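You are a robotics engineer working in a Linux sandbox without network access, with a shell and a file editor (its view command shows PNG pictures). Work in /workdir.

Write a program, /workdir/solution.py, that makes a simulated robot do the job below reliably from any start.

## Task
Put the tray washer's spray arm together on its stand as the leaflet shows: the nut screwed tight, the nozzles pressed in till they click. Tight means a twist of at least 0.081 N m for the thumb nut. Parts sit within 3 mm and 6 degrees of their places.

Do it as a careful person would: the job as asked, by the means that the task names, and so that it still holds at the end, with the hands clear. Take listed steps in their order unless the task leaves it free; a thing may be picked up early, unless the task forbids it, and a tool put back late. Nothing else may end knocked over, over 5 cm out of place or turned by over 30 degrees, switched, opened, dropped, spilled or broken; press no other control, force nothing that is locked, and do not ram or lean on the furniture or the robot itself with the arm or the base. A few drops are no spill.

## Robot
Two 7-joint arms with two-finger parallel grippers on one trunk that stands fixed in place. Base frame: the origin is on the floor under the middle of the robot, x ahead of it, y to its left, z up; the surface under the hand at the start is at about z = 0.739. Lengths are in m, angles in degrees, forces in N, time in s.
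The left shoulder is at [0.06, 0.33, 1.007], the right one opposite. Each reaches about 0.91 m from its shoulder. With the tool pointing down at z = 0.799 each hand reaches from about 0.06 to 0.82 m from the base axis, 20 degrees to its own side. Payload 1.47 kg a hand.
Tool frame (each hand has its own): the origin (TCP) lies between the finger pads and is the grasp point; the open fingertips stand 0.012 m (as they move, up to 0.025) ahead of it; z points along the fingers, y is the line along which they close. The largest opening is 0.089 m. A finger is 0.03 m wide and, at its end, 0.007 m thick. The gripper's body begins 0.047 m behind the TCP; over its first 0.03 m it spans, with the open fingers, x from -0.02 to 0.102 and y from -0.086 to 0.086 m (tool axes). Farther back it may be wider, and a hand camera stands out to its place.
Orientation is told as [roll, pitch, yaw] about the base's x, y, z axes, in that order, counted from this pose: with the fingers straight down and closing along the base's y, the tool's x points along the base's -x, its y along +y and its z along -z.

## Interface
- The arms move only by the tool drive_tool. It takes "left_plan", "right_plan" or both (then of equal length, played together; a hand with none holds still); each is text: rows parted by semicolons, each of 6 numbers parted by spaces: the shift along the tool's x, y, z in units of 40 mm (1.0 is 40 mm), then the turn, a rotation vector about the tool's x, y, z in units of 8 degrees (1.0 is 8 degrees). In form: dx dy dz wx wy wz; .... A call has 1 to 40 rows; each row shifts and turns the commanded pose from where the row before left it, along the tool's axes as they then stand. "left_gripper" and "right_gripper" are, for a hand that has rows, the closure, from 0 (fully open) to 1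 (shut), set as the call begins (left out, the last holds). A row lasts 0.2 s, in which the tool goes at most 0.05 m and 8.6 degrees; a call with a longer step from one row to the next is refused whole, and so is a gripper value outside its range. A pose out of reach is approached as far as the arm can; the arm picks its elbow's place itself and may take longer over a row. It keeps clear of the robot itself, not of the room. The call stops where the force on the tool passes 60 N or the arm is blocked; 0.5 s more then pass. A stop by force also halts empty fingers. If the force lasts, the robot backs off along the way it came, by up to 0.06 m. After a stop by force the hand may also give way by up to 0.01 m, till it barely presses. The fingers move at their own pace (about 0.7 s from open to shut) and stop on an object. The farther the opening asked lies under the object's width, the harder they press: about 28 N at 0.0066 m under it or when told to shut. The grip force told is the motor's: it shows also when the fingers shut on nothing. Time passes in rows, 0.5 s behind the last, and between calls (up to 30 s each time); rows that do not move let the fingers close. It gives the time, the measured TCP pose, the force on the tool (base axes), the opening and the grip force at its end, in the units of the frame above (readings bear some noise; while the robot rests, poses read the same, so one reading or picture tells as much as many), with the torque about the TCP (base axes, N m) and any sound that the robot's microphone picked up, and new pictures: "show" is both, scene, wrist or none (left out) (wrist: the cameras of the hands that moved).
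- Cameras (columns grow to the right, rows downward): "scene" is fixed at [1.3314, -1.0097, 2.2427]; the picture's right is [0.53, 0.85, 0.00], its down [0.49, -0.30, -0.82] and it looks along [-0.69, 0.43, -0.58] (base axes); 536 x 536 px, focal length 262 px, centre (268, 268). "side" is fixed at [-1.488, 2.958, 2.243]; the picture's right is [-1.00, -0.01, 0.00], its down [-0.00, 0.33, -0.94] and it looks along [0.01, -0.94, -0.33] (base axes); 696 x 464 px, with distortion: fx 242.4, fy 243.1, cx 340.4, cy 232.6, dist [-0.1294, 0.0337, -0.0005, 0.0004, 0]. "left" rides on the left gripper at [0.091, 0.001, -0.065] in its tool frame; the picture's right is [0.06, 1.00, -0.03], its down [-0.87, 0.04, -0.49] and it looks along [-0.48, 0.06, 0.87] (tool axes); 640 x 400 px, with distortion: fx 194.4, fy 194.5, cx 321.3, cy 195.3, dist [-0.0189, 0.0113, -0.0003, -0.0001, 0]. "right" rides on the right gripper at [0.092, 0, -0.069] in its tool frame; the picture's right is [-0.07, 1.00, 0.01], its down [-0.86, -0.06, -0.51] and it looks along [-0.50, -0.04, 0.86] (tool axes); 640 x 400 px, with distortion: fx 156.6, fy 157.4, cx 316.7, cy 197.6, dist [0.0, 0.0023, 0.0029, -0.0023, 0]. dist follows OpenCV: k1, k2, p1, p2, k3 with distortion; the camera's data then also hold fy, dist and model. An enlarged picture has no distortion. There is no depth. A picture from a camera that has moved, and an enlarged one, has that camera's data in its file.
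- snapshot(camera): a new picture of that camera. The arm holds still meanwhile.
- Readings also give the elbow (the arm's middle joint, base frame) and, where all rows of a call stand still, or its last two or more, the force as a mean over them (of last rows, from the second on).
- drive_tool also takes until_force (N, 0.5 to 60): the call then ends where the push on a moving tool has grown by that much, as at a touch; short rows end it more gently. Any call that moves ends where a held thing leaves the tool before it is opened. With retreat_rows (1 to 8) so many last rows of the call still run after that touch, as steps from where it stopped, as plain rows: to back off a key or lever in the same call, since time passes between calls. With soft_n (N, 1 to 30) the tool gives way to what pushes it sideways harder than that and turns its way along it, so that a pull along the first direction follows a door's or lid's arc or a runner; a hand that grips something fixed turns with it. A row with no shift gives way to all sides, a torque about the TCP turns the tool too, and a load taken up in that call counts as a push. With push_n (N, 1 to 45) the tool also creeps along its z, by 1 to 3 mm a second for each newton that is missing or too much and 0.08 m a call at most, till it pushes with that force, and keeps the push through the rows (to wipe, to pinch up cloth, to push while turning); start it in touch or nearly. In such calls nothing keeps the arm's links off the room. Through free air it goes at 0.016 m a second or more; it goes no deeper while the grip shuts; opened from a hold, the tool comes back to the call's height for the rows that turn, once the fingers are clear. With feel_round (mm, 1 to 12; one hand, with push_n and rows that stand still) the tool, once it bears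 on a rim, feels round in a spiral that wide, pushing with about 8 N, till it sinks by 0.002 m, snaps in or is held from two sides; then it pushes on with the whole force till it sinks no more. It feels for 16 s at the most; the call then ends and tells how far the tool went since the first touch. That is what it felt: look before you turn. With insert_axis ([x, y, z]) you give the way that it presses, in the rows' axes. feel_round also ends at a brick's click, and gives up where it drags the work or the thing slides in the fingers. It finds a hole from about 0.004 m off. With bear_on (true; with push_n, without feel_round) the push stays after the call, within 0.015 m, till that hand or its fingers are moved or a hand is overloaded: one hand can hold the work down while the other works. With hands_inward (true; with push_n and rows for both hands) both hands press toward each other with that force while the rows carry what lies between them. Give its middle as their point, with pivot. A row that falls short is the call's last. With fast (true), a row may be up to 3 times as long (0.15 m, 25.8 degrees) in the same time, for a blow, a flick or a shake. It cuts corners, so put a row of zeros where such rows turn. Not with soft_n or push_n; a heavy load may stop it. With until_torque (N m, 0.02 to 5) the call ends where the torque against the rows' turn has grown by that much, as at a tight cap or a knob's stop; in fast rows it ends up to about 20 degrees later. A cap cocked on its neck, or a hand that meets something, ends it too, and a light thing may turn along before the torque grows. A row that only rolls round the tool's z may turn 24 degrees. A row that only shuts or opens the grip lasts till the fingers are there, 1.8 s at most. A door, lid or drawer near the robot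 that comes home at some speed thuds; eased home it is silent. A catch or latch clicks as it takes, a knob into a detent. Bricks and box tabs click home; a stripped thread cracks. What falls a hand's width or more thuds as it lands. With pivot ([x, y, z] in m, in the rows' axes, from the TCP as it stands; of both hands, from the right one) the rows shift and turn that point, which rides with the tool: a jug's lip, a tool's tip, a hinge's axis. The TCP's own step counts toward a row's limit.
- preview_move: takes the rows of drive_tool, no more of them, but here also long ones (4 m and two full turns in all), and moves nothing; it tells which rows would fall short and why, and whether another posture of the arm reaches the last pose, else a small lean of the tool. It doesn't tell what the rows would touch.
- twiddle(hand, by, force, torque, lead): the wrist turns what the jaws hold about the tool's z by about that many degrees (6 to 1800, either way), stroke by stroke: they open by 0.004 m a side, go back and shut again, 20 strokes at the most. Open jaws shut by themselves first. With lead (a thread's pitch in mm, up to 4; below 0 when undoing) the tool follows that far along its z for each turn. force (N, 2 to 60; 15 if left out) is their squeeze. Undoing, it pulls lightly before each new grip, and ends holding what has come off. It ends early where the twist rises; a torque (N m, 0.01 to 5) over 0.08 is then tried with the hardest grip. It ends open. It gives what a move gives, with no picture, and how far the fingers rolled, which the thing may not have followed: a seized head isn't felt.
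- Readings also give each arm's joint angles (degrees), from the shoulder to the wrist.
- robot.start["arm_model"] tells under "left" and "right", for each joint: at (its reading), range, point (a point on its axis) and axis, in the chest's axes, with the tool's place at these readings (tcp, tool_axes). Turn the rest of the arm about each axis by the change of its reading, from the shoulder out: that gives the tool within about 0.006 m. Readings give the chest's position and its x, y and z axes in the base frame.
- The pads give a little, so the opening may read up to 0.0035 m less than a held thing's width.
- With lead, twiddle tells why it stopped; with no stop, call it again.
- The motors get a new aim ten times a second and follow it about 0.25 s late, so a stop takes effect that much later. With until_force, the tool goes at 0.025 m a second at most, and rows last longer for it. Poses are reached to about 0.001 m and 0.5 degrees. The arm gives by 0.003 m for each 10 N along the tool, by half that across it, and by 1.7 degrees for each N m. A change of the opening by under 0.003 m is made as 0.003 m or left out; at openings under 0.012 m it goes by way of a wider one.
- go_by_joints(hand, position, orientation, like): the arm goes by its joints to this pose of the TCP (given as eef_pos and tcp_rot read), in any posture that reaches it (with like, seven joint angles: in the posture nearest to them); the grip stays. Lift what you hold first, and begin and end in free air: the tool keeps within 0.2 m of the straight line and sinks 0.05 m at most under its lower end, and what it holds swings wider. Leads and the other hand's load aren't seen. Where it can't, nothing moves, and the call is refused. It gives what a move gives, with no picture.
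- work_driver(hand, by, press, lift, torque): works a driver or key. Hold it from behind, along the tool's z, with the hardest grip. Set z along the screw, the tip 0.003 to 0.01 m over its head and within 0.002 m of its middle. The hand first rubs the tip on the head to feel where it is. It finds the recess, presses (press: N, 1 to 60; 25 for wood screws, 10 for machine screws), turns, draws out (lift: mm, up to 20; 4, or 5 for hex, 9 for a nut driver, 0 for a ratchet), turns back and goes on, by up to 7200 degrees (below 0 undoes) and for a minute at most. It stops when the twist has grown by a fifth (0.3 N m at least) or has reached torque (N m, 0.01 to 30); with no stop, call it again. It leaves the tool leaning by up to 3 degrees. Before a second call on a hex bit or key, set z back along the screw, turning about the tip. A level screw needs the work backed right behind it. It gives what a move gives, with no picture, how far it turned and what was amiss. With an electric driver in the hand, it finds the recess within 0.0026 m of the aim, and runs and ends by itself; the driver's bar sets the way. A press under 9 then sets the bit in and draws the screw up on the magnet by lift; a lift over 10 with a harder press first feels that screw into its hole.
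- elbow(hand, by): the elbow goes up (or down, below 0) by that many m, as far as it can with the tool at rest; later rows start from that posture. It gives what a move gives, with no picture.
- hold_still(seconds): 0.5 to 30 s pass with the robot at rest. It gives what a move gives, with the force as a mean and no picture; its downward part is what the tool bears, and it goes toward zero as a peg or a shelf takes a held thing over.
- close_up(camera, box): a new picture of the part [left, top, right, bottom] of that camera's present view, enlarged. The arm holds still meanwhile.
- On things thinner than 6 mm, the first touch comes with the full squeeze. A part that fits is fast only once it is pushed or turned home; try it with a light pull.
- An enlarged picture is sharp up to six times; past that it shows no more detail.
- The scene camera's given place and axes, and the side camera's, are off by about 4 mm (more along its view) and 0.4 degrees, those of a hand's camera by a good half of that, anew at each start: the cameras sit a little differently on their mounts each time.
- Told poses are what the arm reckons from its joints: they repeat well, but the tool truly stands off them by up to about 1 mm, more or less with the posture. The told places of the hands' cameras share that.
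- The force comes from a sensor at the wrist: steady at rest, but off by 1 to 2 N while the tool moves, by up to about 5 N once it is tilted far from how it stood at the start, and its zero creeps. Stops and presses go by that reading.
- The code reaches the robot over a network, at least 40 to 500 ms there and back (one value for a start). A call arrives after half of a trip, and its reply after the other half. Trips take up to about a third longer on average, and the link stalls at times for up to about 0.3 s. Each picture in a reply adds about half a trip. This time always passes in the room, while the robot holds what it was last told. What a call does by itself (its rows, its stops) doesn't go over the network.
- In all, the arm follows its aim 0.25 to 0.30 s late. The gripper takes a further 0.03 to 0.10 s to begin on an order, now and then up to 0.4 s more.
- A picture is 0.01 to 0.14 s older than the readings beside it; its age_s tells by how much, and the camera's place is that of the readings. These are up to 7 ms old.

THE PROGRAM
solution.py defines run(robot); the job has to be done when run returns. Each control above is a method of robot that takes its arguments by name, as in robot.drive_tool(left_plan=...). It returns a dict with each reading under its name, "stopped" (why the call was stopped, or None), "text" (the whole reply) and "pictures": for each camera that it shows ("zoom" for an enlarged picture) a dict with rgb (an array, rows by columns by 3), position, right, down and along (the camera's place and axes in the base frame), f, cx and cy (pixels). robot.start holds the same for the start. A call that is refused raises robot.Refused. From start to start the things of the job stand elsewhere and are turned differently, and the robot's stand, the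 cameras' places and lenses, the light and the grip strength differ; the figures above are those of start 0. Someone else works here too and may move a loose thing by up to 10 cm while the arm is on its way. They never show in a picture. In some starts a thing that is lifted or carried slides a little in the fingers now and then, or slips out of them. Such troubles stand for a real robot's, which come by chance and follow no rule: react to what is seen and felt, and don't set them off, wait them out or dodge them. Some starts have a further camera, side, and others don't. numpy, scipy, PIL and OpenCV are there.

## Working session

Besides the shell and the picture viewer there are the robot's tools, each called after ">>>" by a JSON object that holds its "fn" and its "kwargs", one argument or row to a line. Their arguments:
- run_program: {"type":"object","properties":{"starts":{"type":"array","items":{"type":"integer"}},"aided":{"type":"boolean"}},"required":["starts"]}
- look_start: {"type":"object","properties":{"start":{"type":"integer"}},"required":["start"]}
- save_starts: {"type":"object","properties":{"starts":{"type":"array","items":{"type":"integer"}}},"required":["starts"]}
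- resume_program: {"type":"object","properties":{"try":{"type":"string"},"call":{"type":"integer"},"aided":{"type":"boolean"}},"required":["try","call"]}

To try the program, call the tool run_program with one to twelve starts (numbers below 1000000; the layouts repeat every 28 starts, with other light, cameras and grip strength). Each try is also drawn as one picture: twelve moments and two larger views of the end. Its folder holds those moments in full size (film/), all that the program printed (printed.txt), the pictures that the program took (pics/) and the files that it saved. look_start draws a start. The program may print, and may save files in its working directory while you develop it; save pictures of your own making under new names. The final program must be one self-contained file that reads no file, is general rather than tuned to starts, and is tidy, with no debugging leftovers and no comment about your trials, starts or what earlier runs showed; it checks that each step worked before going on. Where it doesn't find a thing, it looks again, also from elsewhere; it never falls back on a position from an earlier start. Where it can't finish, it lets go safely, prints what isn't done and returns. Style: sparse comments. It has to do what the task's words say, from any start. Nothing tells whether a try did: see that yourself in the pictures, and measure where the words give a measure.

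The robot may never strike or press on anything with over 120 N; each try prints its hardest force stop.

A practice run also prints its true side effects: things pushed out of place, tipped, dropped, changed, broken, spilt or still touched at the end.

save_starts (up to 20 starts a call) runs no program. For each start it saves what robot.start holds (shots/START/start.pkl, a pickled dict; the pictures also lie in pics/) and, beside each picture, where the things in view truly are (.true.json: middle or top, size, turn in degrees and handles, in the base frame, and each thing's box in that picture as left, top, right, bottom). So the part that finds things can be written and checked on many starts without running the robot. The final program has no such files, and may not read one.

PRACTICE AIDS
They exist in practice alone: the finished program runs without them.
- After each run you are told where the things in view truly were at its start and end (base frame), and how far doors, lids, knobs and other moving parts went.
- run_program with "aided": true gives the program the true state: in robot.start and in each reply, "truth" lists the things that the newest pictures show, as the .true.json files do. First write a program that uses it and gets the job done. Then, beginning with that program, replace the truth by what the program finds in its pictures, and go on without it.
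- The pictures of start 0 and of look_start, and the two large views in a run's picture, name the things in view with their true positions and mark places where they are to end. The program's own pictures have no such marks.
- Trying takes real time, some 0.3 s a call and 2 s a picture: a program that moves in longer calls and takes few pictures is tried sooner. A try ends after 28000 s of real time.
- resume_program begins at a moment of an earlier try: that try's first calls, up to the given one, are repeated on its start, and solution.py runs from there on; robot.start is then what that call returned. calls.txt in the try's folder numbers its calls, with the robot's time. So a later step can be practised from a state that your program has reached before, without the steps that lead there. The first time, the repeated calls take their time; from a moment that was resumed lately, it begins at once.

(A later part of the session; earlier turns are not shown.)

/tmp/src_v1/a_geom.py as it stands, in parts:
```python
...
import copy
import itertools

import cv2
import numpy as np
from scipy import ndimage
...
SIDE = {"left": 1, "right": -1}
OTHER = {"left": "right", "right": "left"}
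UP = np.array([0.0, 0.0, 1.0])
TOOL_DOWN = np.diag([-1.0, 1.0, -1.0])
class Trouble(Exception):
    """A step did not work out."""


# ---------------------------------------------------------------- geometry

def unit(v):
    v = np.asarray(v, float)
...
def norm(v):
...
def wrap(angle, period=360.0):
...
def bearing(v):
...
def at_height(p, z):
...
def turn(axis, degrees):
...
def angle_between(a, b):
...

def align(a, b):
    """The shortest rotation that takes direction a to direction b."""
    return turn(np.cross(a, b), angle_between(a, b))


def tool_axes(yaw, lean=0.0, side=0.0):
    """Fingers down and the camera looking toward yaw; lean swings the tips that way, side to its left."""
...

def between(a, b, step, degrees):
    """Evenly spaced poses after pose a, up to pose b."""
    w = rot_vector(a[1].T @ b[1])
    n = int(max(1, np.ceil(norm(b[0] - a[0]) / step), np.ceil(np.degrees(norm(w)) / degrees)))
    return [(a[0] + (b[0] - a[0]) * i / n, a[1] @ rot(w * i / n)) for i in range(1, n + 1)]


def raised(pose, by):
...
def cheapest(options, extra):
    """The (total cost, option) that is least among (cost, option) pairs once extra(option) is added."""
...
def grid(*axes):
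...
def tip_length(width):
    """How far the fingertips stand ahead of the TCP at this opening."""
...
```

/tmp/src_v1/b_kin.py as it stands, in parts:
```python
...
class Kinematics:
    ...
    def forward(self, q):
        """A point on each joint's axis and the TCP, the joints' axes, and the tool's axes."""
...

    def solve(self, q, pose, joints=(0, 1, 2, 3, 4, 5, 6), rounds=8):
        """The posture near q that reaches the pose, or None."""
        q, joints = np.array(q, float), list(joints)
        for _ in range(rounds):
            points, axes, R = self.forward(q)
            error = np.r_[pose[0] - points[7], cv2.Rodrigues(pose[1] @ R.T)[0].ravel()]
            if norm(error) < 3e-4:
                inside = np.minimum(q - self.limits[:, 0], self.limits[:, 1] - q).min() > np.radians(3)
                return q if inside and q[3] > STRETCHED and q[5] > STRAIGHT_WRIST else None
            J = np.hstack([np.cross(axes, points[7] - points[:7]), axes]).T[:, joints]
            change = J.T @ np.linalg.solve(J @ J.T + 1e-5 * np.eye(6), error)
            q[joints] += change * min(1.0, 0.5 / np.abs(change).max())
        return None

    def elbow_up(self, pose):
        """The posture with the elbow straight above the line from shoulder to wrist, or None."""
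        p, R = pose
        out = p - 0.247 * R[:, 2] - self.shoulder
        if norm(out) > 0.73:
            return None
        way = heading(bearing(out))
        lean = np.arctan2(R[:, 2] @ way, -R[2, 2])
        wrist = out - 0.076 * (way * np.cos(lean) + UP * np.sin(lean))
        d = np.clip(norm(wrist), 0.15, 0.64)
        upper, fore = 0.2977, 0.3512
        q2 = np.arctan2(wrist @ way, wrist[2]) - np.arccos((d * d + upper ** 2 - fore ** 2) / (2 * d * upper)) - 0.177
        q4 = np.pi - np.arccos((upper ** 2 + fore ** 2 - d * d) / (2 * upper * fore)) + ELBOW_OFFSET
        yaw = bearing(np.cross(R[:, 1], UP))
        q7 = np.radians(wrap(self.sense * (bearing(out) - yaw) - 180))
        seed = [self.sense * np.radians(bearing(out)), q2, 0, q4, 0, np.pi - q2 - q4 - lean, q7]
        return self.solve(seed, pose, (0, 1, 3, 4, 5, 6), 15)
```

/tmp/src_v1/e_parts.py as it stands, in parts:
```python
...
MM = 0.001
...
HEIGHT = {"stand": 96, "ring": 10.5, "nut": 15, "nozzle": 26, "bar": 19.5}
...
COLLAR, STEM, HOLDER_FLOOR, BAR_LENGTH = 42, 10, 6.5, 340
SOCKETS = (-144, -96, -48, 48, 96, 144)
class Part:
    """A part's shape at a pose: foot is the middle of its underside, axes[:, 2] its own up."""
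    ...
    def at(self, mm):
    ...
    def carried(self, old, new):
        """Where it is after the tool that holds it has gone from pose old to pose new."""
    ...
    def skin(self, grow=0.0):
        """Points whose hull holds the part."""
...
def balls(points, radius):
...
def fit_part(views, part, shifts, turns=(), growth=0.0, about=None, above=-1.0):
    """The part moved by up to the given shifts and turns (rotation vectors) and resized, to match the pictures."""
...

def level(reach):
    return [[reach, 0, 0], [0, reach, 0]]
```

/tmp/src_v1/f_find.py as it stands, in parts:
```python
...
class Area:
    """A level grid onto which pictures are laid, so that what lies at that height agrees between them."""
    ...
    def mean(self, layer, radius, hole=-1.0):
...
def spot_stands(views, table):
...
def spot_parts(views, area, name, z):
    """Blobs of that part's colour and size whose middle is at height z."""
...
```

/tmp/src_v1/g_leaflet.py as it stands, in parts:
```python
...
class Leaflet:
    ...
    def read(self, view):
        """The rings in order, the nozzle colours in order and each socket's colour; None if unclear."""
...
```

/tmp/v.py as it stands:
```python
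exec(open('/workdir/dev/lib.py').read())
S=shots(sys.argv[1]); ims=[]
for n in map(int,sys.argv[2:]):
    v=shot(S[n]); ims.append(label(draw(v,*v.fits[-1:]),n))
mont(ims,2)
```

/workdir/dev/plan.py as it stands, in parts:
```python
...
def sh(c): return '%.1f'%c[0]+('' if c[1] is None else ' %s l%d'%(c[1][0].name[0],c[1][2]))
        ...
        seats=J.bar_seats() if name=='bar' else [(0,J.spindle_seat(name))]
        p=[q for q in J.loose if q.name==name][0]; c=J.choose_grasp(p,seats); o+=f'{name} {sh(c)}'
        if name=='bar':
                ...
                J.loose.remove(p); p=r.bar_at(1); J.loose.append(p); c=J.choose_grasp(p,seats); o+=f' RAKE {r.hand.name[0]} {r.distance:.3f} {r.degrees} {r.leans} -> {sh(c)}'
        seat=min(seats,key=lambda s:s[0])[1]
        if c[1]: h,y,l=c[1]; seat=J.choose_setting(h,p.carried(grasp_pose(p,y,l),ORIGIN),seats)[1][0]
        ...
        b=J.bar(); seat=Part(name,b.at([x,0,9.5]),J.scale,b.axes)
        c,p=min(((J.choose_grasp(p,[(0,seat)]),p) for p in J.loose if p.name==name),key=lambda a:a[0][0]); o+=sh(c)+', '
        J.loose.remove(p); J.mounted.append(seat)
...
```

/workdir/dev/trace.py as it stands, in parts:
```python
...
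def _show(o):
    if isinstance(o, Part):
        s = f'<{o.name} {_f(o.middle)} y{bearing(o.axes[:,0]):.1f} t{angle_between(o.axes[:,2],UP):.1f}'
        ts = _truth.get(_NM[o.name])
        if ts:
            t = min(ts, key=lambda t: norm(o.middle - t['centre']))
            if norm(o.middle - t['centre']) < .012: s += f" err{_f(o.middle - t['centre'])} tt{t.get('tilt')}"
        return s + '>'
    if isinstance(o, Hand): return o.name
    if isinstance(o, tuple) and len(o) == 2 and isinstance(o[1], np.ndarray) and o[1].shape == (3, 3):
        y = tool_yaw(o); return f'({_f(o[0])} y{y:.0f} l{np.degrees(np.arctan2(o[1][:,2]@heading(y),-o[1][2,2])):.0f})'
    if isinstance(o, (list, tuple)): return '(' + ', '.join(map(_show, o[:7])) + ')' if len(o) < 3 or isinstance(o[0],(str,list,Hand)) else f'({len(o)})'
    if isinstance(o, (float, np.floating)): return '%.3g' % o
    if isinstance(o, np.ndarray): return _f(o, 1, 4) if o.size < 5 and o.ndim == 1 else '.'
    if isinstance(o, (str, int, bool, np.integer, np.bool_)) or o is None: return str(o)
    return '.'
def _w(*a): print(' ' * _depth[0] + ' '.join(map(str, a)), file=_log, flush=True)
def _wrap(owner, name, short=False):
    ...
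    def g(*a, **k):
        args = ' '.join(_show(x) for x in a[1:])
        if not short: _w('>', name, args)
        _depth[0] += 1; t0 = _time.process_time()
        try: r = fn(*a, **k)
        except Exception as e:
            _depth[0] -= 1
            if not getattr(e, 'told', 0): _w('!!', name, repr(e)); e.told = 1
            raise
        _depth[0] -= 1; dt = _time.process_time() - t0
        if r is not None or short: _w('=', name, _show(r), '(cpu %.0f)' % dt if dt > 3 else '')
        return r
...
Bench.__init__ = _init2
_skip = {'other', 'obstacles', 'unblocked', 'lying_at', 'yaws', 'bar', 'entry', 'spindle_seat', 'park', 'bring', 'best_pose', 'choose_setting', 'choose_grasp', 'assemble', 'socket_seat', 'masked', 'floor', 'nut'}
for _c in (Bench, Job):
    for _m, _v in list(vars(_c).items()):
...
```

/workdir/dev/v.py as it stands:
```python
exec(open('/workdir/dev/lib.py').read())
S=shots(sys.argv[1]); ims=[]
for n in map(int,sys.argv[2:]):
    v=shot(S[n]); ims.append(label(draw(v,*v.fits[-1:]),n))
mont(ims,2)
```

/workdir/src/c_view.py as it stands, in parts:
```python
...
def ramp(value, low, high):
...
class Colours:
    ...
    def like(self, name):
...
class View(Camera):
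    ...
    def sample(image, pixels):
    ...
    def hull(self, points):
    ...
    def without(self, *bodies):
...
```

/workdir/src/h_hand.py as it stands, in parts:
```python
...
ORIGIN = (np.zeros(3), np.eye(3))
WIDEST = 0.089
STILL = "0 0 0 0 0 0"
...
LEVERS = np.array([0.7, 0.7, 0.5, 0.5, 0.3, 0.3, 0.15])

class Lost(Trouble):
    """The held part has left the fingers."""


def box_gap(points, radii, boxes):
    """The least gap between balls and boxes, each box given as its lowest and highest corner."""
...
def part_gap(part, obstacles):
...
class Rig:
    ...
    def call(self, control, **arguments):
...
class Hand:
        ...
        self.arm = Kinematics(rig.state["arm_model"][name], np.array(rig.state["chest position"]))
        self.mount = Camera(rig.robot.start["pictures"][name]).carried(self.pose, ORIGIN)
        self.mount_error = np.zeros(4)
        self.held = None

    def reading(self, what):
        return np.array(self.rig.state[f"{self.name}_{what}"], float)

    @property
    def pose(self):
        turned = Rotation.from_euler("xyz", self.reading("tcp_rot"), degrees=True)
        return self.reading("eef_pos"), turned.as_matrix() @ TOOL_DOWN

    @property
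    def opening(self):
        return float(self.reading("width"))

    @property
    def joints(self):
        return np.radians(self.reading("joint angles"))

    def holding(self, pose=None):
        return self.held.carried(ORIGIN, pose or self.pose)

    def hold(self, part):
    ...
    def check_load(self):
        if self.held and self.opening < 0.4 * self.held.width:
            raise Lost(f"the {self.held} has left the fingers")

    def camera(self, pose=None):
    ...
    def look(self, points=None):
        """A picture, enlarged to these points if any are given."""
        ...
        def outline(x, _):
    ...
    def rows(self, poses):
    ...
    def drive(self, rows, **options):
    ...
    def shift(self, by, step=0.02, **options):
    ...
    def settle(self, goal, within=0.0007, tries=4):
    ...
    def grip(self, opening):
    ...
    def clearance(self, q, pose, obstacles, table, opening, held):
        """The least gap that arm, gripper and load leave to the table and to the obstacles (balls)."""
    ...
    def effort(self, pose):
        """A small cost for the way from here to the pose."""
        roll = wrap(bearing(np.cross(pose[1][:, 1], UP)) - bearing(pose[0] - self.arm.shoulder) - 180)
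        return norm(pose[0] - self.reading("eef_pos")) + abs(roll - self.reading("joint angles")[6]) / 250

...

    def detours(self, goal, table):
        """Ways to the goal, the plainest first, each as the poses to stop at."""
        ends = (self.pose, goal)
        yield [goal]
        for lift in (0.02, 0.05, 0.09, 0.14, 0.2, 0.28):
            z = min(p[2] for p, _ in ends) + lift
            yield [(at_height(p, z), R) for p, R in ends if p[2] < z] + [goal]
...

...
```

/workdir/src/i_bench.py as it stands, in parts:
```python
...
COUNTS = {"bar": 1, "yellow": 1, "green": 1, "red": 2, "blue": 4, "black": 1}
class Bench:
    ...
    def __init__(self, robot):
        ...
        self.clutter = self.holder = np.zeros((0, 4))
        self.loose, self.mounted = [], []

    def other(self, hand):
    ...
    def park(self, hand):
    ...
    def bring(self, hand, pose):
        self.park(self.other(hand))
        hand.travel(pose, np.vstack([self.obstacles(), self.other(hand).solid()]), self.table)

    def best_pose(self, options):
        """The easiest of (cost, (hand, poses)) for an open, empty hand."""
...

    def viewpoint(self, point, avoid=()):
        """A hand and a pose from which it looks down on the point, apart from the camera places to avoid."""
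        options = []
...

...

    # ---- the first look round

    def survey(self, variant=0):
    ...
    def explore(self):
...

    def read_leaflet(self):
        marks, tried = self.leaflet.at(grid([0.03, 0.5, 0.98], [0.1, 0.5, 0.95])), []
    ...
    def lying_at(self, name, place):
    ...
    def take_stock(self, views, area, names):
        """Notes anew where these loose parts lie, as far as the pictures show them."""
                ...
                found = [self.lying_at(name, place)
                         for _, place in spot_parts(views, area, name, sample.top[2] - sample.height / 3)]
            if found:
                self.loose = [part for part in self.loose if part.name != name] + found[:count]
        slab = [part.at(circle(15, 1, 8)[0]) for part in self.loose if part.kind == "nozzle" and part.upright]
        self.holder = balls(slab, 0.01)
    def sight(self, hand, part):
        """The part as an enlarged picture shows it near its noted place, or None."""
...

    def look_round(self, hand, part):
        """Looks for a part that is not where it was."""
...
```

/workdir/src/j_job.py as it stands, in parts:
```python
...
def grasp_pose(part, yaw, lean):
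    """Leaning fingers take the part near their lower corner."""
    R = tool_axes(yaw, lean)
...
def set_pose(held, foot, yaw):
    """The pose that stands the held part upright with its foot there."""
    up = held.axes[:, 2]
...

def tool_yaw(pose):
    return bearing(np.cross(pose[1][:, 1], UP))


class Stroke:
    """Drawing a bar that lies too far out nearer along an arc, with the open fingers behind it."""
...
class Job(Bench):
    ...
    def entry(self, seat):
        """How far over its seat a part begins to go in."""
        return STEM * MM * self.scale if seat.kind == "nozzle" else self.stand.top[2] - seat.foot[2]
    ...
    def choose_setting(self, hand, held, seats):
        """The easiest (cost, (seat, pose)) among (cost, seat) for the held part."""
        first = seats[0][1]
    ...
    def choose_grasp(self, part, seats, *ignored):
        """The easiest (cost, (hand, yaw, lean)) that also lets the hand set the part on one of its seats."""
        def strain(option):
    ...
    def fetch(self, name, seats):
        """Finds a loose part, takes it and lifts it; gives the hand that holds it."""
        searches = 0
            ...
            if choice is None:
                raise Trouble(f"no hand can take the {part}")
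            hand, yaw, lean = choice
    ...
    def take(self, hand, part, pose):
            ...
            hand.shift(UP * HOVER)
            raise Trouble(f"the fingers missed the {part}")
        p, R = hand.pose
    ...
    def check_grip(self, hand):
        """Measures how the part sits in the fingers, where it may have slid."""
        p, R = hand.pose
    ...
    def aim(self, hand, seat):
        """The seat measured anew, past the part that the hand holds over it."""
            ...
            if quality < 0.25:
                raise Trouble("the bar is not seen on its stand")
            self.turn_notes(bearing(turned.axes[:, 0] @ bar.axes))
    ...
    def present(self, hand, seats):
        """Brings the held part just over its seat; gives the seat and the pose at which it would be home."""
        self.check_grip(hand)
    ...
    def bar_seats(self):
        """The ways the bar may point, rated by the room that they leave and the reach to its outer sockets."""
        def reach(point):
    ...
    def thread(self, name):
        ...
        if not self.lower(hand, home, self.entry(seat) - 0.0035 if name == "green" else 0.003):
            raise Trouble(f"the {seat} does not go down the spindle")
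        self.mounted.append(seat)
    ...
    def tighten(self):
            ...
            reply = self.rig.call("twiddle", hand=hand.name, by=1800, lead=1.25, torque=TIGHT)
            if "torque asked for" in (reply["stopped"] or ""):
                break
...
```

```bash
cd /workdir
python3 - <<'E'
s=open('src/h_hand.py').read()
s=s.replace('''        roll = wrap(bearing(np.cross(pose[1][:, 1], UP)) - bearing(pose[0] - self.arm.shoulder) - 180)
''','''        roll = wrap(self.arm.sense * (bearing(pose[0] - self.arm.shoulder) - tool_yaw(pose)) - 180)
''')
a=s.index('    def detours(self'); 
s=s[:a]+'''    def plain_ways(self, goal):
        """Straight to the goal or up, across and down, each way as the poses to stop at."""
        ends = (self.pose, goal)
        heights = min(p[2] for p, _ in ends) + np.array([0, 0.02, 0.05, 0.09, 0.14, 0.2, 0.28])
        return [[(at_height(p, z), R) for p, R in ends if p[2] < z] + [goal] for z in heights]

    def roundabout_ways(self, goal, table):
        ends, random = (self.pose, goal), np.random.default_rng(0)
        for _ in range(80):
            p = (ends[0][0] + goal[0]) / 2 + random.normal(0, 0.13, 3)
            via = (at_height(p, table + random.uniform(0.15, 0.42)),
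                   tool_axes(random.uniform(0, 360), random.uniform(-25, 15)))
            first, last = ([raised(end, 0.06)] * random.integers(2) for end in ends)
            yield first + [via] + last + [goal]

    def route(self, goal, obstacles, table):
        """Stops (pose, joints) that lead to the goal clear of the obstacles, or None."""
        def gap(q):
            pose = self.arm.pose(q)
            room = self.clearance(q, pose, obstacles, table, self.opening, self.held)
            return min(room, pose[0][2] - table - 0.05), pose[0]

        def passes(a, b, margin):
            return all(room >= min([margin] + [g - 0.003 + 0.12 * norm(p - end) for g, end in ends])
                       for room, p in map(gap, np.linspace(a, b, 3 + int(norm((b - a) * LEVERS) / 0.015))))

        final = self.arm.elbow_up(goal)
        if final is None or gap(final)[0] < -0.004:
            return None
        ends = [gap(self.joints), gap(final)]
        plain, roundabout = self.plain_ways(goal), list(self.roundabout_ways(goal, table))
        for ways, margin in ((plain, 0.03), (plain, 0.018), (roundabout, 0.025), (plain + roundabout, 0.008)):
            for poses in ways:
                joints = [self.arm.elbow_up(pose) for pose in poses]
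                if all(q is not None for q in joints) and all(
                        passes(a, b, margin) for a, b in zip([self.joints] + joints, joints)):
                    return list(zip(poses, joints))
        return None

    def sweep(self, pose, joints):
        """The poses that the tool passes while the joints turn evenly to these angles."""
        count = 2 + int(np.abs(joints - self.joints).max() / 0.25)
        stops = [self.pose] + [self.arm.pose(q) for q in np.linspace(self.joints, joints, count)[1:-1]] + [pose]
        return [step for a, b in zip(stops, stops[1:]) for step in between(a, b, 0.025, 8)]

    def travel(self, goal, obstacles, table):
        stops = self.route(goal, obstacles, table)
        if stops is None:
            raise Trouble(f"the {self.name} hand finds no clear way")
        for pose, joints in stops:
            angles = Rotation.from_matrix(pose[1] @ TOOL_DOWN).as_euler("xyz", degrees=True)
            try:
                reply = self.rig.call("go_by_joints", hand=self.name, position=pose[0].tolist(),
                                      orientation=angles.tolist(), like=np.degrees(joints).tolist())
            except Trouble:
                reply = self.drive(self.rows(self.sweep(pose, joints)))
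            self.check_load()
            if reply["stopped"]:
                raise Trouble(f"the {self.name} hand was stopped on its way: {reply['stopped']}")
'''
open('src/h_hand.py','w').write(s)

s=open('src/b_kin.py').read()
s=s.replace('''    def solve(self, q, pose, joints=(0, 1, 2, 3, 4, 5, 6), rounds=8):
        """The posture near q that reaches the pose, or None."""
        q, joints = np.array(q, float), list(joints)
        for _ in range(rounds):''','''    def pose(self, q):
        points, _, R = self.forward(q)
        return points[7], R

    def solve(self, q, pose):
        """The posture near q, with the same twist of the upper arm, that reaches the pose; or None."""
        q, joints = np.array(q, float), [0, 1, 3, 4, 5, 6]
        for _ in range(15):''')
s=s.replace('''        yaw = bearing(np.cross(R[:, 1], UP))
        q7 = np.radians(wrap(self.sense * (bearing(out) - yaw) - 180))''','''        q7 = np.radians(wrap(self.sense * (bearing(out) - tool_yaw(pose)) - 180))''')
s=s.replace("return self.solve(seed, pose, (0, 1, 3, 4, 5, 6), 15)\n\n\n","return self.solve(seed, pose)\n")
open('src/b_kin.py','w').write(s)

s=open('src/a_geom.py').read()
s=s.replace('OTHER = {"left": "right", "right": "left"}\n','')
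s=s.replace('''def between(a, b''','''def tool_yaw(pose):
    return bearing(np.cross(pose[1][:, 1], UP))


def between(a, b''')
s=s.replace('''def align(a, b):
    """The shortest rotation that takes direction a to direction b."""
    return turn(np.cross(a, b), angle_between(a, b))


''','')
open('src/a_geom.py','w').write(s)
E
git init -q 2>/dev/null; rm src/j_job.py
cat > src/j_fetch.py <<'E'


# ---------------------------------------------------------------- picking parts up

TIP_HEIGHT = {"ring": 0.002, "nut": 0.004, "bar": 0.003, "nozzle": 0.0135}
PLAY = 0.014
HOVER = 0.055


def grasp_pose(part, yaw, lean):
    """Leaning fingers take the part near their lower corner."""
    R = tool_axes(yaw, lean)
    x = 0.01 * np.clip(lean / 25, -1, 1)
    tips = part.foot + UP * (TIP_HEIGHT[part.kind] + (0.015 - abs(x)) * np.sin(np.radians(abs(lean))))
    return tips - R @ [x, 0, tip_length(part.width)], R


def corner_pose(corner, yaw, lean):
    """The pose that has the fingertips' lower corner at this point."""
    R = tool_axes(yaw, lean)
    return corner - R @ [0.015 * np.sign(lean), 0, tip_length(0)], R


def set_pose(held, foot, yaw):
    """The pose that stands the held part upright with its foot there."""
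    up = held.axes[:, 2]
    R = tool_axes(yaw, np.degrees(np.arctan2(-up[0], -up[2])))
    return foot - R @ held.foot, R


def yaws(part):
    return bearing(part.axes[:, 0]) + (np.array([0, 180]) if part.kind == "bar" else np.arange(0, 360, 15))


class Nudge:
    """Swinging one end of a bar that lies too far out nearer, with the shut fingers hooked behind it."""

    HOOK_HEIGHT = 0.01

    def __init__(self, hand, bar, along, degrees):
        self.hand, self.bar, self.along, self.degrees = hand, bar, along, degrees
        self.far_side = np.sign(bar.axes[:, 1] @ (bar.foot - hand.arm.shoulder))
        self.length = np.radians(degrees) * (abs(along) + 150) * MM
        self.lead_in = -0.008 / self.length
        self.leans = None

    def bar_at(self, share):
        end = np.sign(self.along)
        return self.bar.moved(rotation=turn(UP, -end * self.far_side * self.degrees * share),
                              about=self.bar.at([-150 * end, 0, 0]))

    def pose(self, share, lean):
        bar = self.bar_at(share)
        point, out = bar.at([self.along, 0, 0]), bar.axes[:, 1] * self.far_side
        askew = np.radians(np.clip(wrap(bearing(point - self.hand.arm.shoulder) - bearing(out)), -50, 50))
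        overhang = (bar.height - self.HOOK_HEIGHT) * np.tan(np.radians(-lean)) * np.cos(askew)
        corner = point + UP * self.HOOK_HEIGHT + out * (bar.width / 2 + overhang + 0.008 * abs(np.sin(askew)))
        return corner_pose(corner, bearing(out) + np.degrees(askew) + 180, lean)

    def choose_leans(self, obstacles, table):
        def easiest(share):
            return cheapest([(-lean / 15, lean) for lean in range(-10, -61, -5)], lambda lean: self.hand.strain(
                [raised(self.pose(share, lean), by) for by in (0, HOVER)], obstacles, table, 0))

        costs, self.leans = zip(easiest(self.lead_in), easiest(0.5), easiest(1))
        return max(costs)

    def approach(self):
        return raised(self.pose(self.lead_in, self.leans[0]), HOVER)

    def path(self):
        return [self.pose(share, np.interp(share, [0, 0.5, 1], self.leans))
                for share in np.linspace(self.lead_in, 1, min(40, 16 + int(self.length / 0.008)))]


class Fetcher(Bench):
    def entry(self, seat):
        """How far over its seat a part begins to go in."""
        if seat.foot[2] < self.table + 0.02:
            return 0.03
        return STEM * MM * self.scale if seat.kind == "nozzle" else self.stand.top[2] - seat.foot[2]

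    def choose_setting(self, hand, held, seats):
        """The easiest (cost, (seat, pose)) among (cost, seat) for the held part."""
        first = seats[0][1]
        on_spindle = norm((first.foot - self.stand.foot)[:2]) < 0.01
        obstacles = self.obstacles(*[part for part in [self.stand] + self.mounted if on_spindle
                                     or part.kind == "bar" and first.foot[2] > part.foot[2]])
        options = []
        for cost, seat in seats:
            for yaw in yaws(seat):
                pose = set_pose(held, seat.foot, yaw)
                options.append((cost + hand.effort(pose) / 2 + self.misgiving(hand, pose), (seat, pose)))
        return cheapest(options, lambda option: hand.strain(
            [raised(option[1], self.entry(first) + 0.02), option[1]], obstacles, self.table, held.width + PLAY, held))

    def choose_grasp(self, part, seats, obstacles, settings):
        """The easiest (cost, (hand, yaw, lean)) that also lets the hand set the part on one of its seats."""
        def strain(option):
            hand, yaw, lean = option
            pose = grasp_pose(part, yaw, lean)
            cost = hand.strain([pose, raised(pose, HOVER)], obstacles, self.table, part.width + PLAY)
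            if cost < np.inf and (hand, lean) not in settings:
                settings[hand, lean] = self.choose_setting(hand, part.carried(pose, ORIGIN), seats)[0]
            return cost + settings.get((hand, lean), 0) + self.misgiving(hand, pose)

        return cheapest([(hand.effort(grasp_pose(part, yaw, lean)) / 2 + abs(lean) / 7, (hand, yaw, lean))
                         for hand in self.hands for yaw in yaws(part) for lean in (0, -10, -20, -30, -40, 12)], strain)

    def fetch(self, name, seats):
        """Finds a loose part, takes it and lifts it; gives the hand that holds it."""
        searches, settings = 0, {}
        for _ in range(16):
            for hand in self.hands:
                if hand.held:
                    return hand
            parts = [part for part in self.loose if part.name == name]
            if not parts:
                if searches == 3:
                    raise Missing(f"the {self.lying_at(name, UP)} was not found")
                self.search(searches)
                searches += 1
                continue
            (cost, choice), part = min(((self.choose_grasp(part, seats, self.obstacles(part), settings), part)
                                        for part in parts), key=lambda pair: pair[0][0])
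            nudge = part.kind == "bar" and self.plan_nudge(part, seats, cost, settings)
            if nudge:
                self.draw_in(nudge)
            elif choice:
                self.take(part, *choice)
            elif self.confirm(self.go_and_look(part.top), part):
                raise Trouble(f"no hand can take the {part}")
        raise Trouble(f"the {self.lying_at(name, UP)} could not be picked up")

    def take(self, part, hand, yaw, lean):
        hand.grip(part.width + PLAY)
        self.bring(hand, raised(grasp_pose(part, yaw, lean), HOVER))
        seen = self.confirm(hand, part)
        if seen:
            self.close_on(hand, seen, grasp_pose(seen, yaw + bearing(seen.axes[:, 0] @ part.axes), lean))

    def close_on(self, hand, part, pose):
        hand.settle(raised(pose, 0.03), 0.001)
        if hand.shift(pose[0] - hand.pose[0], 0.004, until_force=6)["stopped"]:
            hand.shift(UP * 0.002)
        if hand.pose[0][2] < pose[0][2] + 0.005:
            hand.grip(0)
        if not -0.008 < hand.opening - part.width < 0.002:
            hand.grip(part.width + PLAY)
            hand.shift(UP * HOVER)
            raise Trouble(f"the fingers missed the {part}")
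        p, R = hand.pose
        self.loose.remove(part)
        if part.foot[2] < self.table + 0.004:
            self.vacated.append(part)
        hand.hold(part.moved(R[:, 1] * ((p - part.middle) @ R[:, 1]),
                             turn(UP, wrap(tool_yaw((p, R)) - bearing(part.axes[:, 0]), 180) * part.upright)))
        hand.shift(UP * HOVER, 0.008)

    def plan_nudge(self, bar, seats, cost_now, settings):
        """A nudge that makes the bar easier to take than it is now, or None."""
        def remoteness(moved):
            return 60 * max(0.0, min(norm((moved.foot - hand.arm.shoulder)[:2]) for hand in self.hands) - 0.7)

        def strain(nudge):
            gap = min(part_gap(nudge.bar_at(t), obstacles) for t in (0.25, 0.5, 0.75, 1, 1.1))
            cost = np.inf if gap < 0.003 else nudge.choose_leans(obstacles, self.table) + 3 * ramp(gap, 0.03, 0)
            if cost == np.inf:
                return cost
            moved = nudge.bar_at(1)
            return cost + min(self.choose_grasp(moved, seats, obstacles, settings)[0], 12 + remoteness(moved))

        if cost_now < 4:
            return None
        obstacles = self.obstacles(bar)
        cost, nudge = cheapest([(degrees / 30 + 60 / abs(along), Nudge(hand, bar, along, degrees))
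                                for hand in self.hands for along in (-140, -100, -55, 55, 100, 140)
                                for degrees in (8, 15, 22, 30, 38, 46)], strain)
        return nudge if cost < cost_now + 1 else None

    def draw_in(self, nudge):
        hand = nudge.hand
        hand.grip(0)
        self.bring(hand, nudge.approach())
        nudge.bar = self.confirm(hand, nudge.bar)
        if nudge.bar:
            path = nudge.path()
            hand.settle(raised(path[0], 0.025), 0.002)
            blocked = hand.shift(path[0][0] - hand.pose[0], 0.004, until_force=6)["stopped"] \
                or hand.drive(hand.rows(path[1:]), until_force=12)["stopped"]
            hand.shift(UP * HOVER)
            self.look_round(hand, nudge.bar)
            if blocked:
                raise Trouble("the bar could not be drawn nearer")

    def let_go(self, hand, rise):
        hand.grip(hand.opening + PLAY)
        hand.shift(UP * rise, 0.015)

    def put_down(self, hand):
        """Stands the held part on the table, where a part lay before."""
        name = hand.held.name
        seats = [(0, Part(name, at_height(gone.foot, self.table), self.scale, gone.axes))
                 for gone in self.vacated if name != "bar" or gone.name == "bar"]
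        choice = self.choose_setting(hand, hand.held, seats)[1] if seats else None
        if choice is None:
            raise Trouble(f"there is no place to put the {hand.held} down")
        self.bring(hand, raised(choice[1], HOVER))
        hand.shift(-UP * (HOVER + 0.01), 0.004, until_force=4)
        self.loose.append(choice[0])
        self.let_go(hand, HOVER)
E
cat > src/k_job.py <<'E'


# ---------------------------------------------------------------- the job

TIGHT = 0.13
FEEL = [STILL] * 2


class Job(Fetcher):
    def on_stand(self, kind):
        return next(part for part in self.mounted if part.kind == kind)

    def spindle_seat(self, name):
        return Part(name, self.mounted[-1].top if self.mounted else self.stand.at([0, 0, COLLAR]), self.scale)

    def socket_seat(self, name, socket):
        bar = self.on_stand("bar")
        return Part(name, bar.at([socket, 0, HEIGHT["bar"] - STEM]), self.scale, bar.axes)

    def bar_seats(self):
        """The ways the bar may point, rated by the room that they leave and the reach to its outer sockets."""
        def reach(point):
            nozzle = Part("red", point, self.scale)
            return cheapest([(-lean / 10, grasp_pose(nozzle, yaw, lean))
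                             for yaw in range(0, 360, 30) for lean in (0, -10, -20, -30, -40)],
                            lambda pose: hand.strain([pose], fixed, self.table, 0.03))[0]

        waiting = [part for part in self.loose if part.kind != "bar"]
        nozzles = [part.foot for part in waiting if part.kind == "nozzle"] or [self.stand.foot]
        hand = min(self.hands, key=lambda hand: norm(np.median(nozzles, 0) - hand.arm.shoulder))
        fixed, seats = self.obstacles(self.stand, *self.mounted, *self.loose), []
        for yaw in range(0, 180, 10):
            seat = self.spindle_seat("bar").moved(rotation=turn(UP, yaw))
            gap = part_gap(seat, fixed)
            if gap > 0:
                shade = part_gap(seat, balls([at_height(part.foot, seat.middle[2]) for part in waiting], 0.0))
                seats.append((4 * ramp(gap, 0.05, 0) + 8 * ramp(shade, 0.07, 0.02)
                              + min(8, max(reach(seat.at([x, 0, STEM])) for x in SOCKETS[::5])), seat))
        if not seats:
            raise Trouble("there is no room for the bar on the stand")
        least = min(cost for cost, _ in seats)
        return [(cost - least, seat) for cost, seat in seats]

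    # ---- measuring at the stand

    def check_grip(self, hand):
        """Measures how the part sits in the fingers, where it may have slid."""
        p, R = hand.pose
        part, pads = hand.holding(), p + R[:, 2] * 0.017
        near = part.at(grid([-60, 110], [-25, 25], [20]) * [np.sign(part.axes[:, 0] @ R[:, 0]), 1, 1])
        view = hand.look(near if part.kind == "bar" else part.skin(9))
        fits = [fit_part([view], part, [R[:, 0] * reach, R[:, 1] * 0.001, R[:, 2] * reach], turns, about=pads)
                for reach, turns in ((0.003, []), (0.008, [R[:, 1] * 0.25]))]
        seen, quality = fits[fits[1][1] > fits[0][1] + 0.04]
        if quality > 0.25:
            hand.hold(seen)

    def aim_at_spindle(self, hand, seat):
        view = self.unblocked(hand.look(self.stand.skin(6)), hand, self.mounted)
        seen, quality = fit_part([view], self.stand, np.eye(3) * 0.005)
        if quality < 0.3:
            self.find_stand(hand)
            raise Trouble("the stand is not where it was")
        return seat.moved(seen.foot - self.stand.foot)

    def aim_at_socket(self, hand, seat):
        bar = self.on_stand("bar")
        along = (seat.foot - bar.foot) @ bar.axes
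        view = self.unblocked(hand.look(seat.at(grid([-62, 62], [-30, 30], [STEM]))), hand, self.mounted[2:])
        turned, _ = fit_part([view], bar, level(0.002), [UP * 0.15])
        seen, quality = fit_part([view], turned, np.eye(3) * 0.003, [UP * 0.015, turned.axes[:, 1] * 0.03],
                                 about=seat.middle)
        if quality < 0.3:
            raise Trouble("the bar is not seen on its stand")
        self.note_turn(turned)
        return Part(seat.name, seen.foot + seen.axes @ along, self.scale, turned.axes)

    def note_turn(self, bar):
        rotation = turn(UP, bearing(bar.axes[:, 0] @ self.on_stand("bar").axes))
        self.mounted = [part.moved(rotation=rotation, about=self.stand.foot) for part in self.mounted]

    def sight_bar(self, hand, bar):
        """The bar on the spindle, however it has turned; None if it is not seen there."""
        view = self.unblocked(hand.look(bar.skin(30)), hand, self.mounted[2:])
        best = (None, 0.33)
        for yaw in sorted(range(-80, 91, 10), key=abs):
            if best[1] < 0.5:
                best = max(best, fit_part([view], bar.moved(rotation=turn(UP, yaw)), np.eye(3) * 0.002, [UP * 0.1]),
                           key=lambda found: found[1])
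        return best[0]

    def find_bar(self, hand=None):
        bar = self.on_stand("bar")
        seen = hand and self.sight_bar(hand, bar) or self.sight_bar(self.go_and_look(self.stand.top), bar)
        if not seen:
            raise Trouble("the bar is not seen on its stand")
        self.note_turn(seen)

    def rise_over(self, hand, seat):
        """How far over this seat a picture shows its part; infinite if it is not there."""
        if seat.kind == "bar":
            seen = self.sight_bar(hand, seat)
            return seen.foot[2] - seat.foot[2] if seen else np.inf
        view = hand.look(seat.skin(18))
        seen, quality = fit_part([view], seat.moved(UP * 0.004), [UP * 0.008, view.pose[1][:, 1] * 0.002],
                                 above=STEM - 0.1 if seat.kind == "nozzle" else -1)
        return seen.foot[2] - seat.foot[2] if quality > 0.25 and coloured(view, seen) else np.inf

    # ---- the steps

    def present(self, hand, seats, aim):
        """Brings the held part just over its seat; gives the seat and the pose at which it would be home."""
        self.check_grip(hand)
        _, choice = self.choose_setting(hand, hand.held, seats)
        if choice is None:
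            self.put_down(hand)
            raise Trouble(f"the {seats[0][1]} has to be gripped anew")
        seat, pose = choice
        self.bring(hand, raised(pose, self.entry(seat) + 0.02))
        seen = aim(hand, seat)
        self.check_grip(hand)
        home = set_pose(hand.held, seen.foot, tool_yaw(pose))
        hand.settle(raised(home, self.entry(seat) + 0.004))
        return seat, home

    def lower(self, hand, height):
        """Lowers the held part till it rests, feeling for the spindle if that is above this height of the TCP."""
        hand.shift(UP * (height - 0.007 - hand.pose[0][2]), 0.003, until_force=7)
        for _ in range(2):
            if hand.pose[0][2] > height:
                hand.drive(FEEL, feel_round=4, push_n=9, insert_axis=hand.downward)
        return hand.pose[0][2] <= height

    def thread(self, name, again):
        seats = self.bar_seats() if name == "bar" else [(0, self.spindle_seat(name))]
        seat = seats[0][1]
        slack = self.entry(seat) - 0.0035 if seat.kind == "nut" else 0.0035
        if again and not self.in_sight(name) and self.rise_over(self.go_and_look(self.stand.top), seat) < slack:
            self.mounted.append(seat)
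            return self.find_bar() if name == "bar" else None
        hand = self.fetch(name, seats)
        seat, home = self.present(hand, seats, self.aim_at_spindle)
        if not self.lower(hand, home[0][2] + slack):
            raise Trouble(f"the {seat} does not go down the spindle")
        self.let_go(hand, self.entry(seat) + 0.035)
        if self.rise_over(hand, seat) > slack + 0.001:
            raise Trouble(f"the {seat} is not seen in its place")
        self.mounted.append(seat)

    def tighten(self, again):
        if again:
            self.find_bar()
        nut, options = self.on_stand("nut"), []
        for hand, tilt in itertools.product(self.hands, range(0, 13, 2)):
            R = tool_axes(bearing(nut.foot - hand.arm.shoulder) + 180, -tilt)
            p = nut.at([0, 0, 9]) - R[:, 2] * (tip_length(nut.width) - 0.005)
            poses = [(p + UP * 0.045, R)] + [(p, R @ turn(UP, roll)) for roll in (0, -150, -90, 90, 150)]
            options.append((tilt + hand.effort(poses[0]) / 2 + self.misgiving(hand, poses[0]), (hand, poses)))
        obstacles = self.obstacles(self.stand, *self.mounted)
        _, choice = cheapest(options, lambda o: o[0].strain(o[1], obstacles, self.table, nut.width + PLAY))
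        if choice is None:
            raise Trouble("no hand can turn the nut")
        hand, (hover, seated, *_) = choice
        hand.grip(nut.width + 0.01)
        self.bring(hand, hover)
        seen = self.aim_at_spindle(hand, nut)
        seated, rise = (seated[0] + seen.foot - nut.foot, seated[1]), self.rise_over(hand, seen)
        if rise == np.inf:
            raise Trouble("the nut is not seen on the spindle")
        hand.settle(raised(seated, 0.025), 0.001)
        hand.settle(raised(seated, max(rise, 0)), 0.001)
        for _ in range(5):
            reply = self.rig.call("twiddle", hand=hand.name, by=1800, lead=1.25, torque=TIGHT)
            tight = "torque asked for" in (reply["stopped"] or "")
            if tight:
                break
            if hand.pose[0][2] < seated[0][2] - 0.001:
                hand.shift(UP * 0.004)
        hand.shift(UP * 0.045)
        if not tight or self.rise_over(hand, self.aim_at_spindle(hand, nut)) > 0.0025:
            raise Trouble("the nut is not screwed home")
        self.find_bar(hand)

    def press_in(self, name, socket, again):
        if again:
            self.find_bar()
        hand = self.fetch(name, [(0, self.socket_seat(name, socket))])
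        self.present(hand, [(0, self.socket_seat(name, socket))], self.aim_at_socket)
        reply = hand.drive(FEEL, feel_round=4 if again else 3, push_n=45, insert_axis=hand.downward)
        if not clicked(reply):
            raise Trouble(f"the {hand.held} did not click")
        self.mounted.append(self.socket_seat(name, socket))
        hand.shift(UP * (0.001 + 0.02 * abs(socket) * MM))
        self.let_go(hand, 0.05)
        self.find_bar(hand)

    def steps(self):
        rings, order, colours = self.read_leaflet()
        for name in (rings[0], "bar", rings[1], "green"):
            yield f"putting on the {self.lying_at(name, UP)}", partial(self.thread, name)
        yield "screwing the nut tight", self.tighten
        for name in order:
            for socket, colour in sorted(zip(SOCKETS, colours), key=lambda pair: abs(pair[0])):
                if colour == name:
                    yield f"pressing in a {name} nozzle", partial(self.press_in, name, socket)
        yield "trying the nut once more", self.tighten

    def back_off(self):
        """After a trouble, lifts the working hand clear and notes the pose that did not work out."""
        hand, pose = self.last_goal
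        self.failed.append((hand, pose))
        if norm((pose[0] - hand.pose[0])[:2]) < 0.03 and hand.pose[0][2] < pose[0][2] - 0.005:
            hand.shift(UP * (pose[0][2] - hand.pose[0][2]), 0.004, until_force=15)

    def persist(self, step):
        self.failed = []
        for attempt in itertools.count():
            try:
                if attempt:
                    self.back_off()
                return step(attempt > 0)
            except Trouble as trouble:
                if attempt == 5 or isinstance(trouble, Missing):
                    raise

    def withdraw(self):
        for hand in sorted(self.hands, key=lambda hand: not hand.held):
            with suppress(Trouble):
                if hand.held:
                    self.back_off()
                    self.put_down(hand)
            with suppress(Trouble):
                if hand.held:
                    hand.shift(-UP * 0.2, 0.005, until_force=4)
                    self.let_go(hand, 0.08)
                self.park(hand)

    def assemble(self):
        to_do = [("the whole assembly", None)]
        try:
            self.explore()
            to_do = list(self.steps())
            while to_do:
                self.persist(to_do[0][1])
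                to_do.pop(0)
            print("The spray arm is assembled.")
        except Trouble as trouble:
            print(f"Stopped: {trouble}. Not done: {', '.join(what for what, _ in to_do)}.")
        self.withdraw()


def clicked(reply):
    return any(sound in str(reply.get("heard")) for sound in ("snap", "click"))


def run(robot):
    Job(robot).assemble()
E
python3 - <<'E'
s=open('src/a_geom.py').read()
s=s.replace("import itertools\n","import itertools\nfrom contextlib import suppress\nfrom functools import partial\n")
s=s.replace('''    """A step did not work out."""
''','''    """A step did not work out."""


class Missing(Trouble):
    """A part is nowhere to be seen."""
''')
open('src/a_geom.py','w').write(s)

s=open('src/h_hand.py').read()
s=s.replace('''class Lost(Trouble):
    """The held part has left the fingers."""


''','')
s=s.replace('''            raise Lost(f"the {self.held} has left the fingers")''','''            lost, self.held = self.held, None
            raise Trouble(f"the {lost} has left the fingers")''')
s=s.replace('''    def holding(self, pose=None):
        return self.held.carried(ORIGIN, pose or self.pose)
''','''    @property
    def downward(self):
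        return (-self.pose[1][2]).tolist()

    def holding(self):
        return self.held.carried(ORIGIN, self.pose)
''')
open('src/h_hand.py','w').write(s)

s=open('src/e_parts.py').read()
s=s.replace('''def level(reach):''','''def coloured(view, part):
    """Whether the picture has the part's colour within its outline."""
    inside = view.hull(part.skin()) & (view.open > 0)
    return inside.sum() > 20 and view.colours.like(part.name)[inside].mean() > 0.25


def level(reach):''')
open('src/e_parts.py','w').write(s)

s=open('src/i_bench.py').read()
s=s.replace('''        self.loose, self.mounted = [], []
''','''        self.loose, self.mounted, self.vacated = [], [], []
        self.failed, self.mistaken = [], []
        self.last_goal = (self.hands[0], self.hands[0].pose)
''')
s=s.replace('''        self.park(self.other(hand))
        hand.travel(''','''        self.last_goal = (hand, pose)
        self.park(self.other(hand))
        hand.travel(''')
a=s.index('    def viewpoint('); b=s.index('    # ---- the first look round')
s=s[:a]+'''    def misgiving(self, hand, pose):
        """A cost for a pose like those from which this step has failed."""
        return 1.5 * sum(hand is tried and norm((pose[0] - p)[:2]) < 0.03 and angle_between(pose[1][:, 0], R[:, 0]) < 40
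                         for tried, (p, R) in self.failed)

    def go_and_look(self, point, avoid=()):
        """Brings a hand to look down on the point, apart from the camera places to avoid; gives that hand."""
        options = []
        for hand in [hand for hand in self.hands if hand.held] or self.hands:
            for yaw, lean in itertools.product(range(0, 360, 20), (0, -15, -30, -45)):
                pose = (point + UP * 0.085, tool_axes(yaw, lean))
                again = sum(norm(hand.camera(pose).origin - place) < 0.1 for place in avoid)
                options.append((hand.effort(pose) - lean / 15 + 5 * again + self.misgiving(hand, pose), (hand, [pose])))
        hand, (pose,) = self.best_pose(options)
        if not hand.held and hand.opening < 0.04:
            hand.grip(0.045)
        self.bring(hand, pose)
        return hand

    def unblocked(self, view, hand=None, parts=()):
        """The view less what the leaflet, the hand's load and these parts cover."""
        load = [hand.holding()] if hand and hand.held else []
        return view.without(np.vstack([self.leaflet.at(grid(*[np.linspace(0, 1, 12)] * 2)), self.leaflet.heel]),
                            *[part.skin(2) for part in load + list(parts)])

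'''+s[b:]
s=s.replace('''    def read_leaflet(self):''','''    def find_stand(self, hand):
        view = self.unblocked(hand.look(), hand)
        for _, place in spot_stands([view], self.table):
            seen, quality = fit_part([view], Part("stand", place, self.scale), level(0.025))
            if quality > 0.3 and norm(seen.foot - self.stand.foot) < 0.15:
                self.mounted = [part.moved(seen.foot - self.stand.foot) for part in self.mounted]
                self.stand = seen
                return

    def read_leaflet(self):''')
s=s.replace('''                         for _, place in spot_parts(views, area, name, sample.top[2] - sample.height / 3)]
''','''                         for _, place in spot_parts(views, area, name, sample.top[2] - sample.height / 3)
                         if not any(wrong.name == name and norm((wrong.foot - place)[:2]) < 0.015
                                    for wrong in self.mistaken)]
''')
a=s.index('    def look_round(')
s=s[:a]+'''    def in_sight(self, name):
        """Whether such a part is known to lie loose or to be held."""
        return any(part and part.name == name for part in self.loose + [hand.held for hand in self.hands])

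    def confirm(self, hand, part):
        """The part measured from close by, if it still lies where it was noted; else the notes are put right."""
        seen = self.sight(hand, part)
        if seen is None:
            self.mistaken.append(part)
            self.look_round(hand, part)
            return None
        self.loose[self.loose.index(part)] = seen
        return seen if norm(seen.foot - part.foot) < 0.012 else None

    def look_round(self, hand, part):
        self.loose.remove(part)
        view = self.unblocked(hand.look(), hand, self.mounted)
        names = ("red", "blue") if part.kind == "nozzle" else (part.name,)
        self.take_stock([view], Area(part.foot, 0.32 if part.kind == "bar" else 0.2, 0.002), names)

    def search(self, variant):
        if variant == 1:
            self.mistaken = []
        for hand in self.hands:
            hand.grip(WIDEST)
        self.take_stock([self.unblocked(view, None, self.mounted) for view in self.survey(variant)], Area(), COUNTS)
'''
open('src/i_bench.py','w').write(s)

s=open('dev/trace.py').read()
s=s.replace("for _c in (Bench, Job):","for _c in (Bench, Fetcher, Job):").replace("'masked', 'floor', 'nut'}","'on_stand', 'misgiving', 'in_sight', 'steps', 'persist', 'note_turn', 'let_go', 'sight', 'bar_seats'}")
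s=s.replace("if not getattr(e, 'told', 0): _w('!!', name, repr(e)); e.told = 1","if not getattr(e, 'told', 0): _w('!!', name, repr(e)); e.told = 1; print('#%d'%_n[0], e)")
s=s.replace("    if isinstance(o, Hand): return o.name\n","    if isinstance(o, Hand): return o.name\n    if isinstance(o, Nudge): return f'{o.hand.name} {o.along} {o.degrees} {o.leans} -> {_show(o.bar_at(1)) if o.bar else 0}'\n")
open('dev/trace.py','w').write(s)

s=open('dev/plan.py').read()
a=s.index("        p=[q for q in J.loose if q.name==name][0]"); b=s.index("        seat=min(seats")
s=s[:a]+'''        p=[q for q in J.loose if q.name==name][0]; st={}; c=J.choose_grasp(p,seats,J.obstacles(p),st); o+=f'{name} {sh(c)}'
        for _ in range(5*(name=='bar')):
            r=J.plan_nudge(p,seats,c[0],st)
            if not r: break
            cl=r.choose_leans(J.obstacles(p),J.table)
            J.loose.remove(p); p=r.bar_at(1); J.loose.append(p); c=J.choose_grasp(p,seats,J.obstacles(p),st); o+=f' NUDGE {r.hand.name[0]} {r.along} {r.degrees} {r.leans} {cl:.1f} -> {sh(c)}'
'''+s[b:]
s=s.replace("J.choose_grasp(p,[(0,seat)])","J.choose_grasp(p,[(0,seat)],J.obstacles(p),{})")
open('dev/plan.py','w').write(s)
E
./build.sh dev/trace.py && (python3 dev/plan.py 34 38 42 45 47 | cut -d'|' -f2,5 & python3 dev/plan.py 49 52 35 36 46 50 32 | cut -d'|' -f2,5; wait)
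```

```text
1718 solution.pyTraceback (most recent call last):
  File "/workdir/dev/plan.py", line 32, in <module>
    b=J.bar(); seat=Part(name,b.at([x,0,9.5]),J.scale,b.axes)
      ^^^^^
AttributeError: 'Job' object has no attribute 'bar'
Traceback (most recent call last):
  File "/workdir/dev/plan.py", line 32, in <module>
    b=J.bar(); seat=Part(name,b.at([x,0,9.5]),J.scale,b.axes)
      ^^^^^
AttributeError: 'Job' object has no attribute 'bar'
```

```bash
cd /workdir; sed -i "s/b=J.bar();/b=J.on_stand('bar');/" dev/plan.py && (python3 dev/plan.py 34 38 42 45 47 | cut -d'|' -f1,2,5 & python3 dev/plan.py 49 52 35 36 46 50 32 | cut -d'|' -f1,2,5; wait)
```

```text
 6 yellow 2.4 r l0 | bar inf NUDGE l 140 22 (-50, -30, -25) 9.2 -> inf NUDGE r 140 8 (-20, -15, -10) 1.4 -> 9.2 r l-40 yaw 110 | 1.1 r l0, 1.0 l l0, 1.3 l l0, 0.7 l l0, 2.1 r l-10, 0.6 l l0,  5s
10 yellow 0.4 r l0 | bar inf NUDGE r -140 38 (-25, -10, -10) 1.7 -> 1.8 r l0 yaw 90 | 2.7 l l-10, 1.6 l l0, 2.1 l l0, 2.1 l l0, 3.7 l l-20, 2.3 l l-10,  3s
14 yellow 1.5 r l0 | bar inf NUDGE r -55 38 (-45, -25, -10) 8.6 -> 2.4 r l-10 yaw 70 | 4.1 l l-10, 3.0 l l12, 2.6 l l0, 3.0 l l-10, 4.7 l l-20, 0.7 l l0,  4s
17 yellow 2.2 r l-10 | bar inf NUDGE r 140 30 (-30, -10, -10) 2.8 -> 4.1 r l-20 yaw 50 | 1.1 l l0, 0.7 l l0, 2.4 l l0, 3.0 l l-10, 0.7 l l0, 2.7 l l12,  5s
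19 yellow 1.3 r l0 | bar inf NUDGE r -140 30 (-35, -15, -10) 5.6 -> 5.5 r l-30 yaw 70 | 1.1 l l0, 1.1 l l0, 1.1 l l0, 2.3 l l-10, 0.6 l l0, 0.5 l l0,  3s
21 yellow 0.5 r l0 | bar inf NUDGE r -140 22 (-20, -10, -10) 1.6 -> 5.3 r l-30 yaw 130 | 1.1 l l0, 1.1 l l0, 1.6 l l0, 2.4 l l12, 1.1 l l0, 0.6 l l0,  5s
24 yellow 0.6 r l0 | bar inf NUDGE r -140 15 (-20, -10, -10) 1.3 -> 5.8 r l-30 NUDGE r -140 8 (-10, -10, -10) 0.7 -> 5.2 r l-20 yaw 90 | 2.5 l l-10, 1.0 l l0, 1.0 l l0, 0.8 l l0, 2.3 r l-10, 0.5 l l0,  5s
 7 yellow 0.4 r l0 | bar 9.2 r l-40 NUDGE r -140 30 (-15, -10, -10) 1.0 -> 3.7 r l-20 yaw 100 | 2.4 l l-10, 1.3 l l0, 0.9 l l0, 0.8 l l0, 3.3 l l-10, 0.6 l l0,  3s
 8 yellow 0.4 r l0 | bar inf NUDGE r -100 46 (-35, -10, -10) 4.2 -> 0.8 r l0 yaw 40 | 0.9 l l0, 1.0 l l0, 1.1 l l0, 2.6 l l-10, 0.6 l l0, 2.5 l l12,  2s
18 yellow 0.5 r l0 | bar 8.7 r l-30 NUDGE r -140 22 (-15, -10, -10) 1.0 -> 2.3 r l-10 yaw 140 | 0.9 l l0, 1.0 l l0, 1.4 l l0, 1.2 l l0, 2.2 l l-10, 0.7 l l0,  3s
22 yellow 0.4 r l0 | bar inf NUDGE r -140 38 (-25, -10, -10) 2.3 -> 1.0 r l0 yaw 120 | 2.9 r l-10, 2.6 l l-10, 0.8 l l0, 0.8 l l0, 2.1 r l0, 0.6 l l0,  3s
 4 yellow 0.5 r l0 | bar inf NUDGE r -140 15 (-15, -10, -10) 1.2 -> 1.1 r l0 yaw 40 | 1.2 l l0, 1.3 l l0, 1.5 l l0, 2.8 l l-10, 0.8 l l0, 3.8 l l-10,  3s
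```

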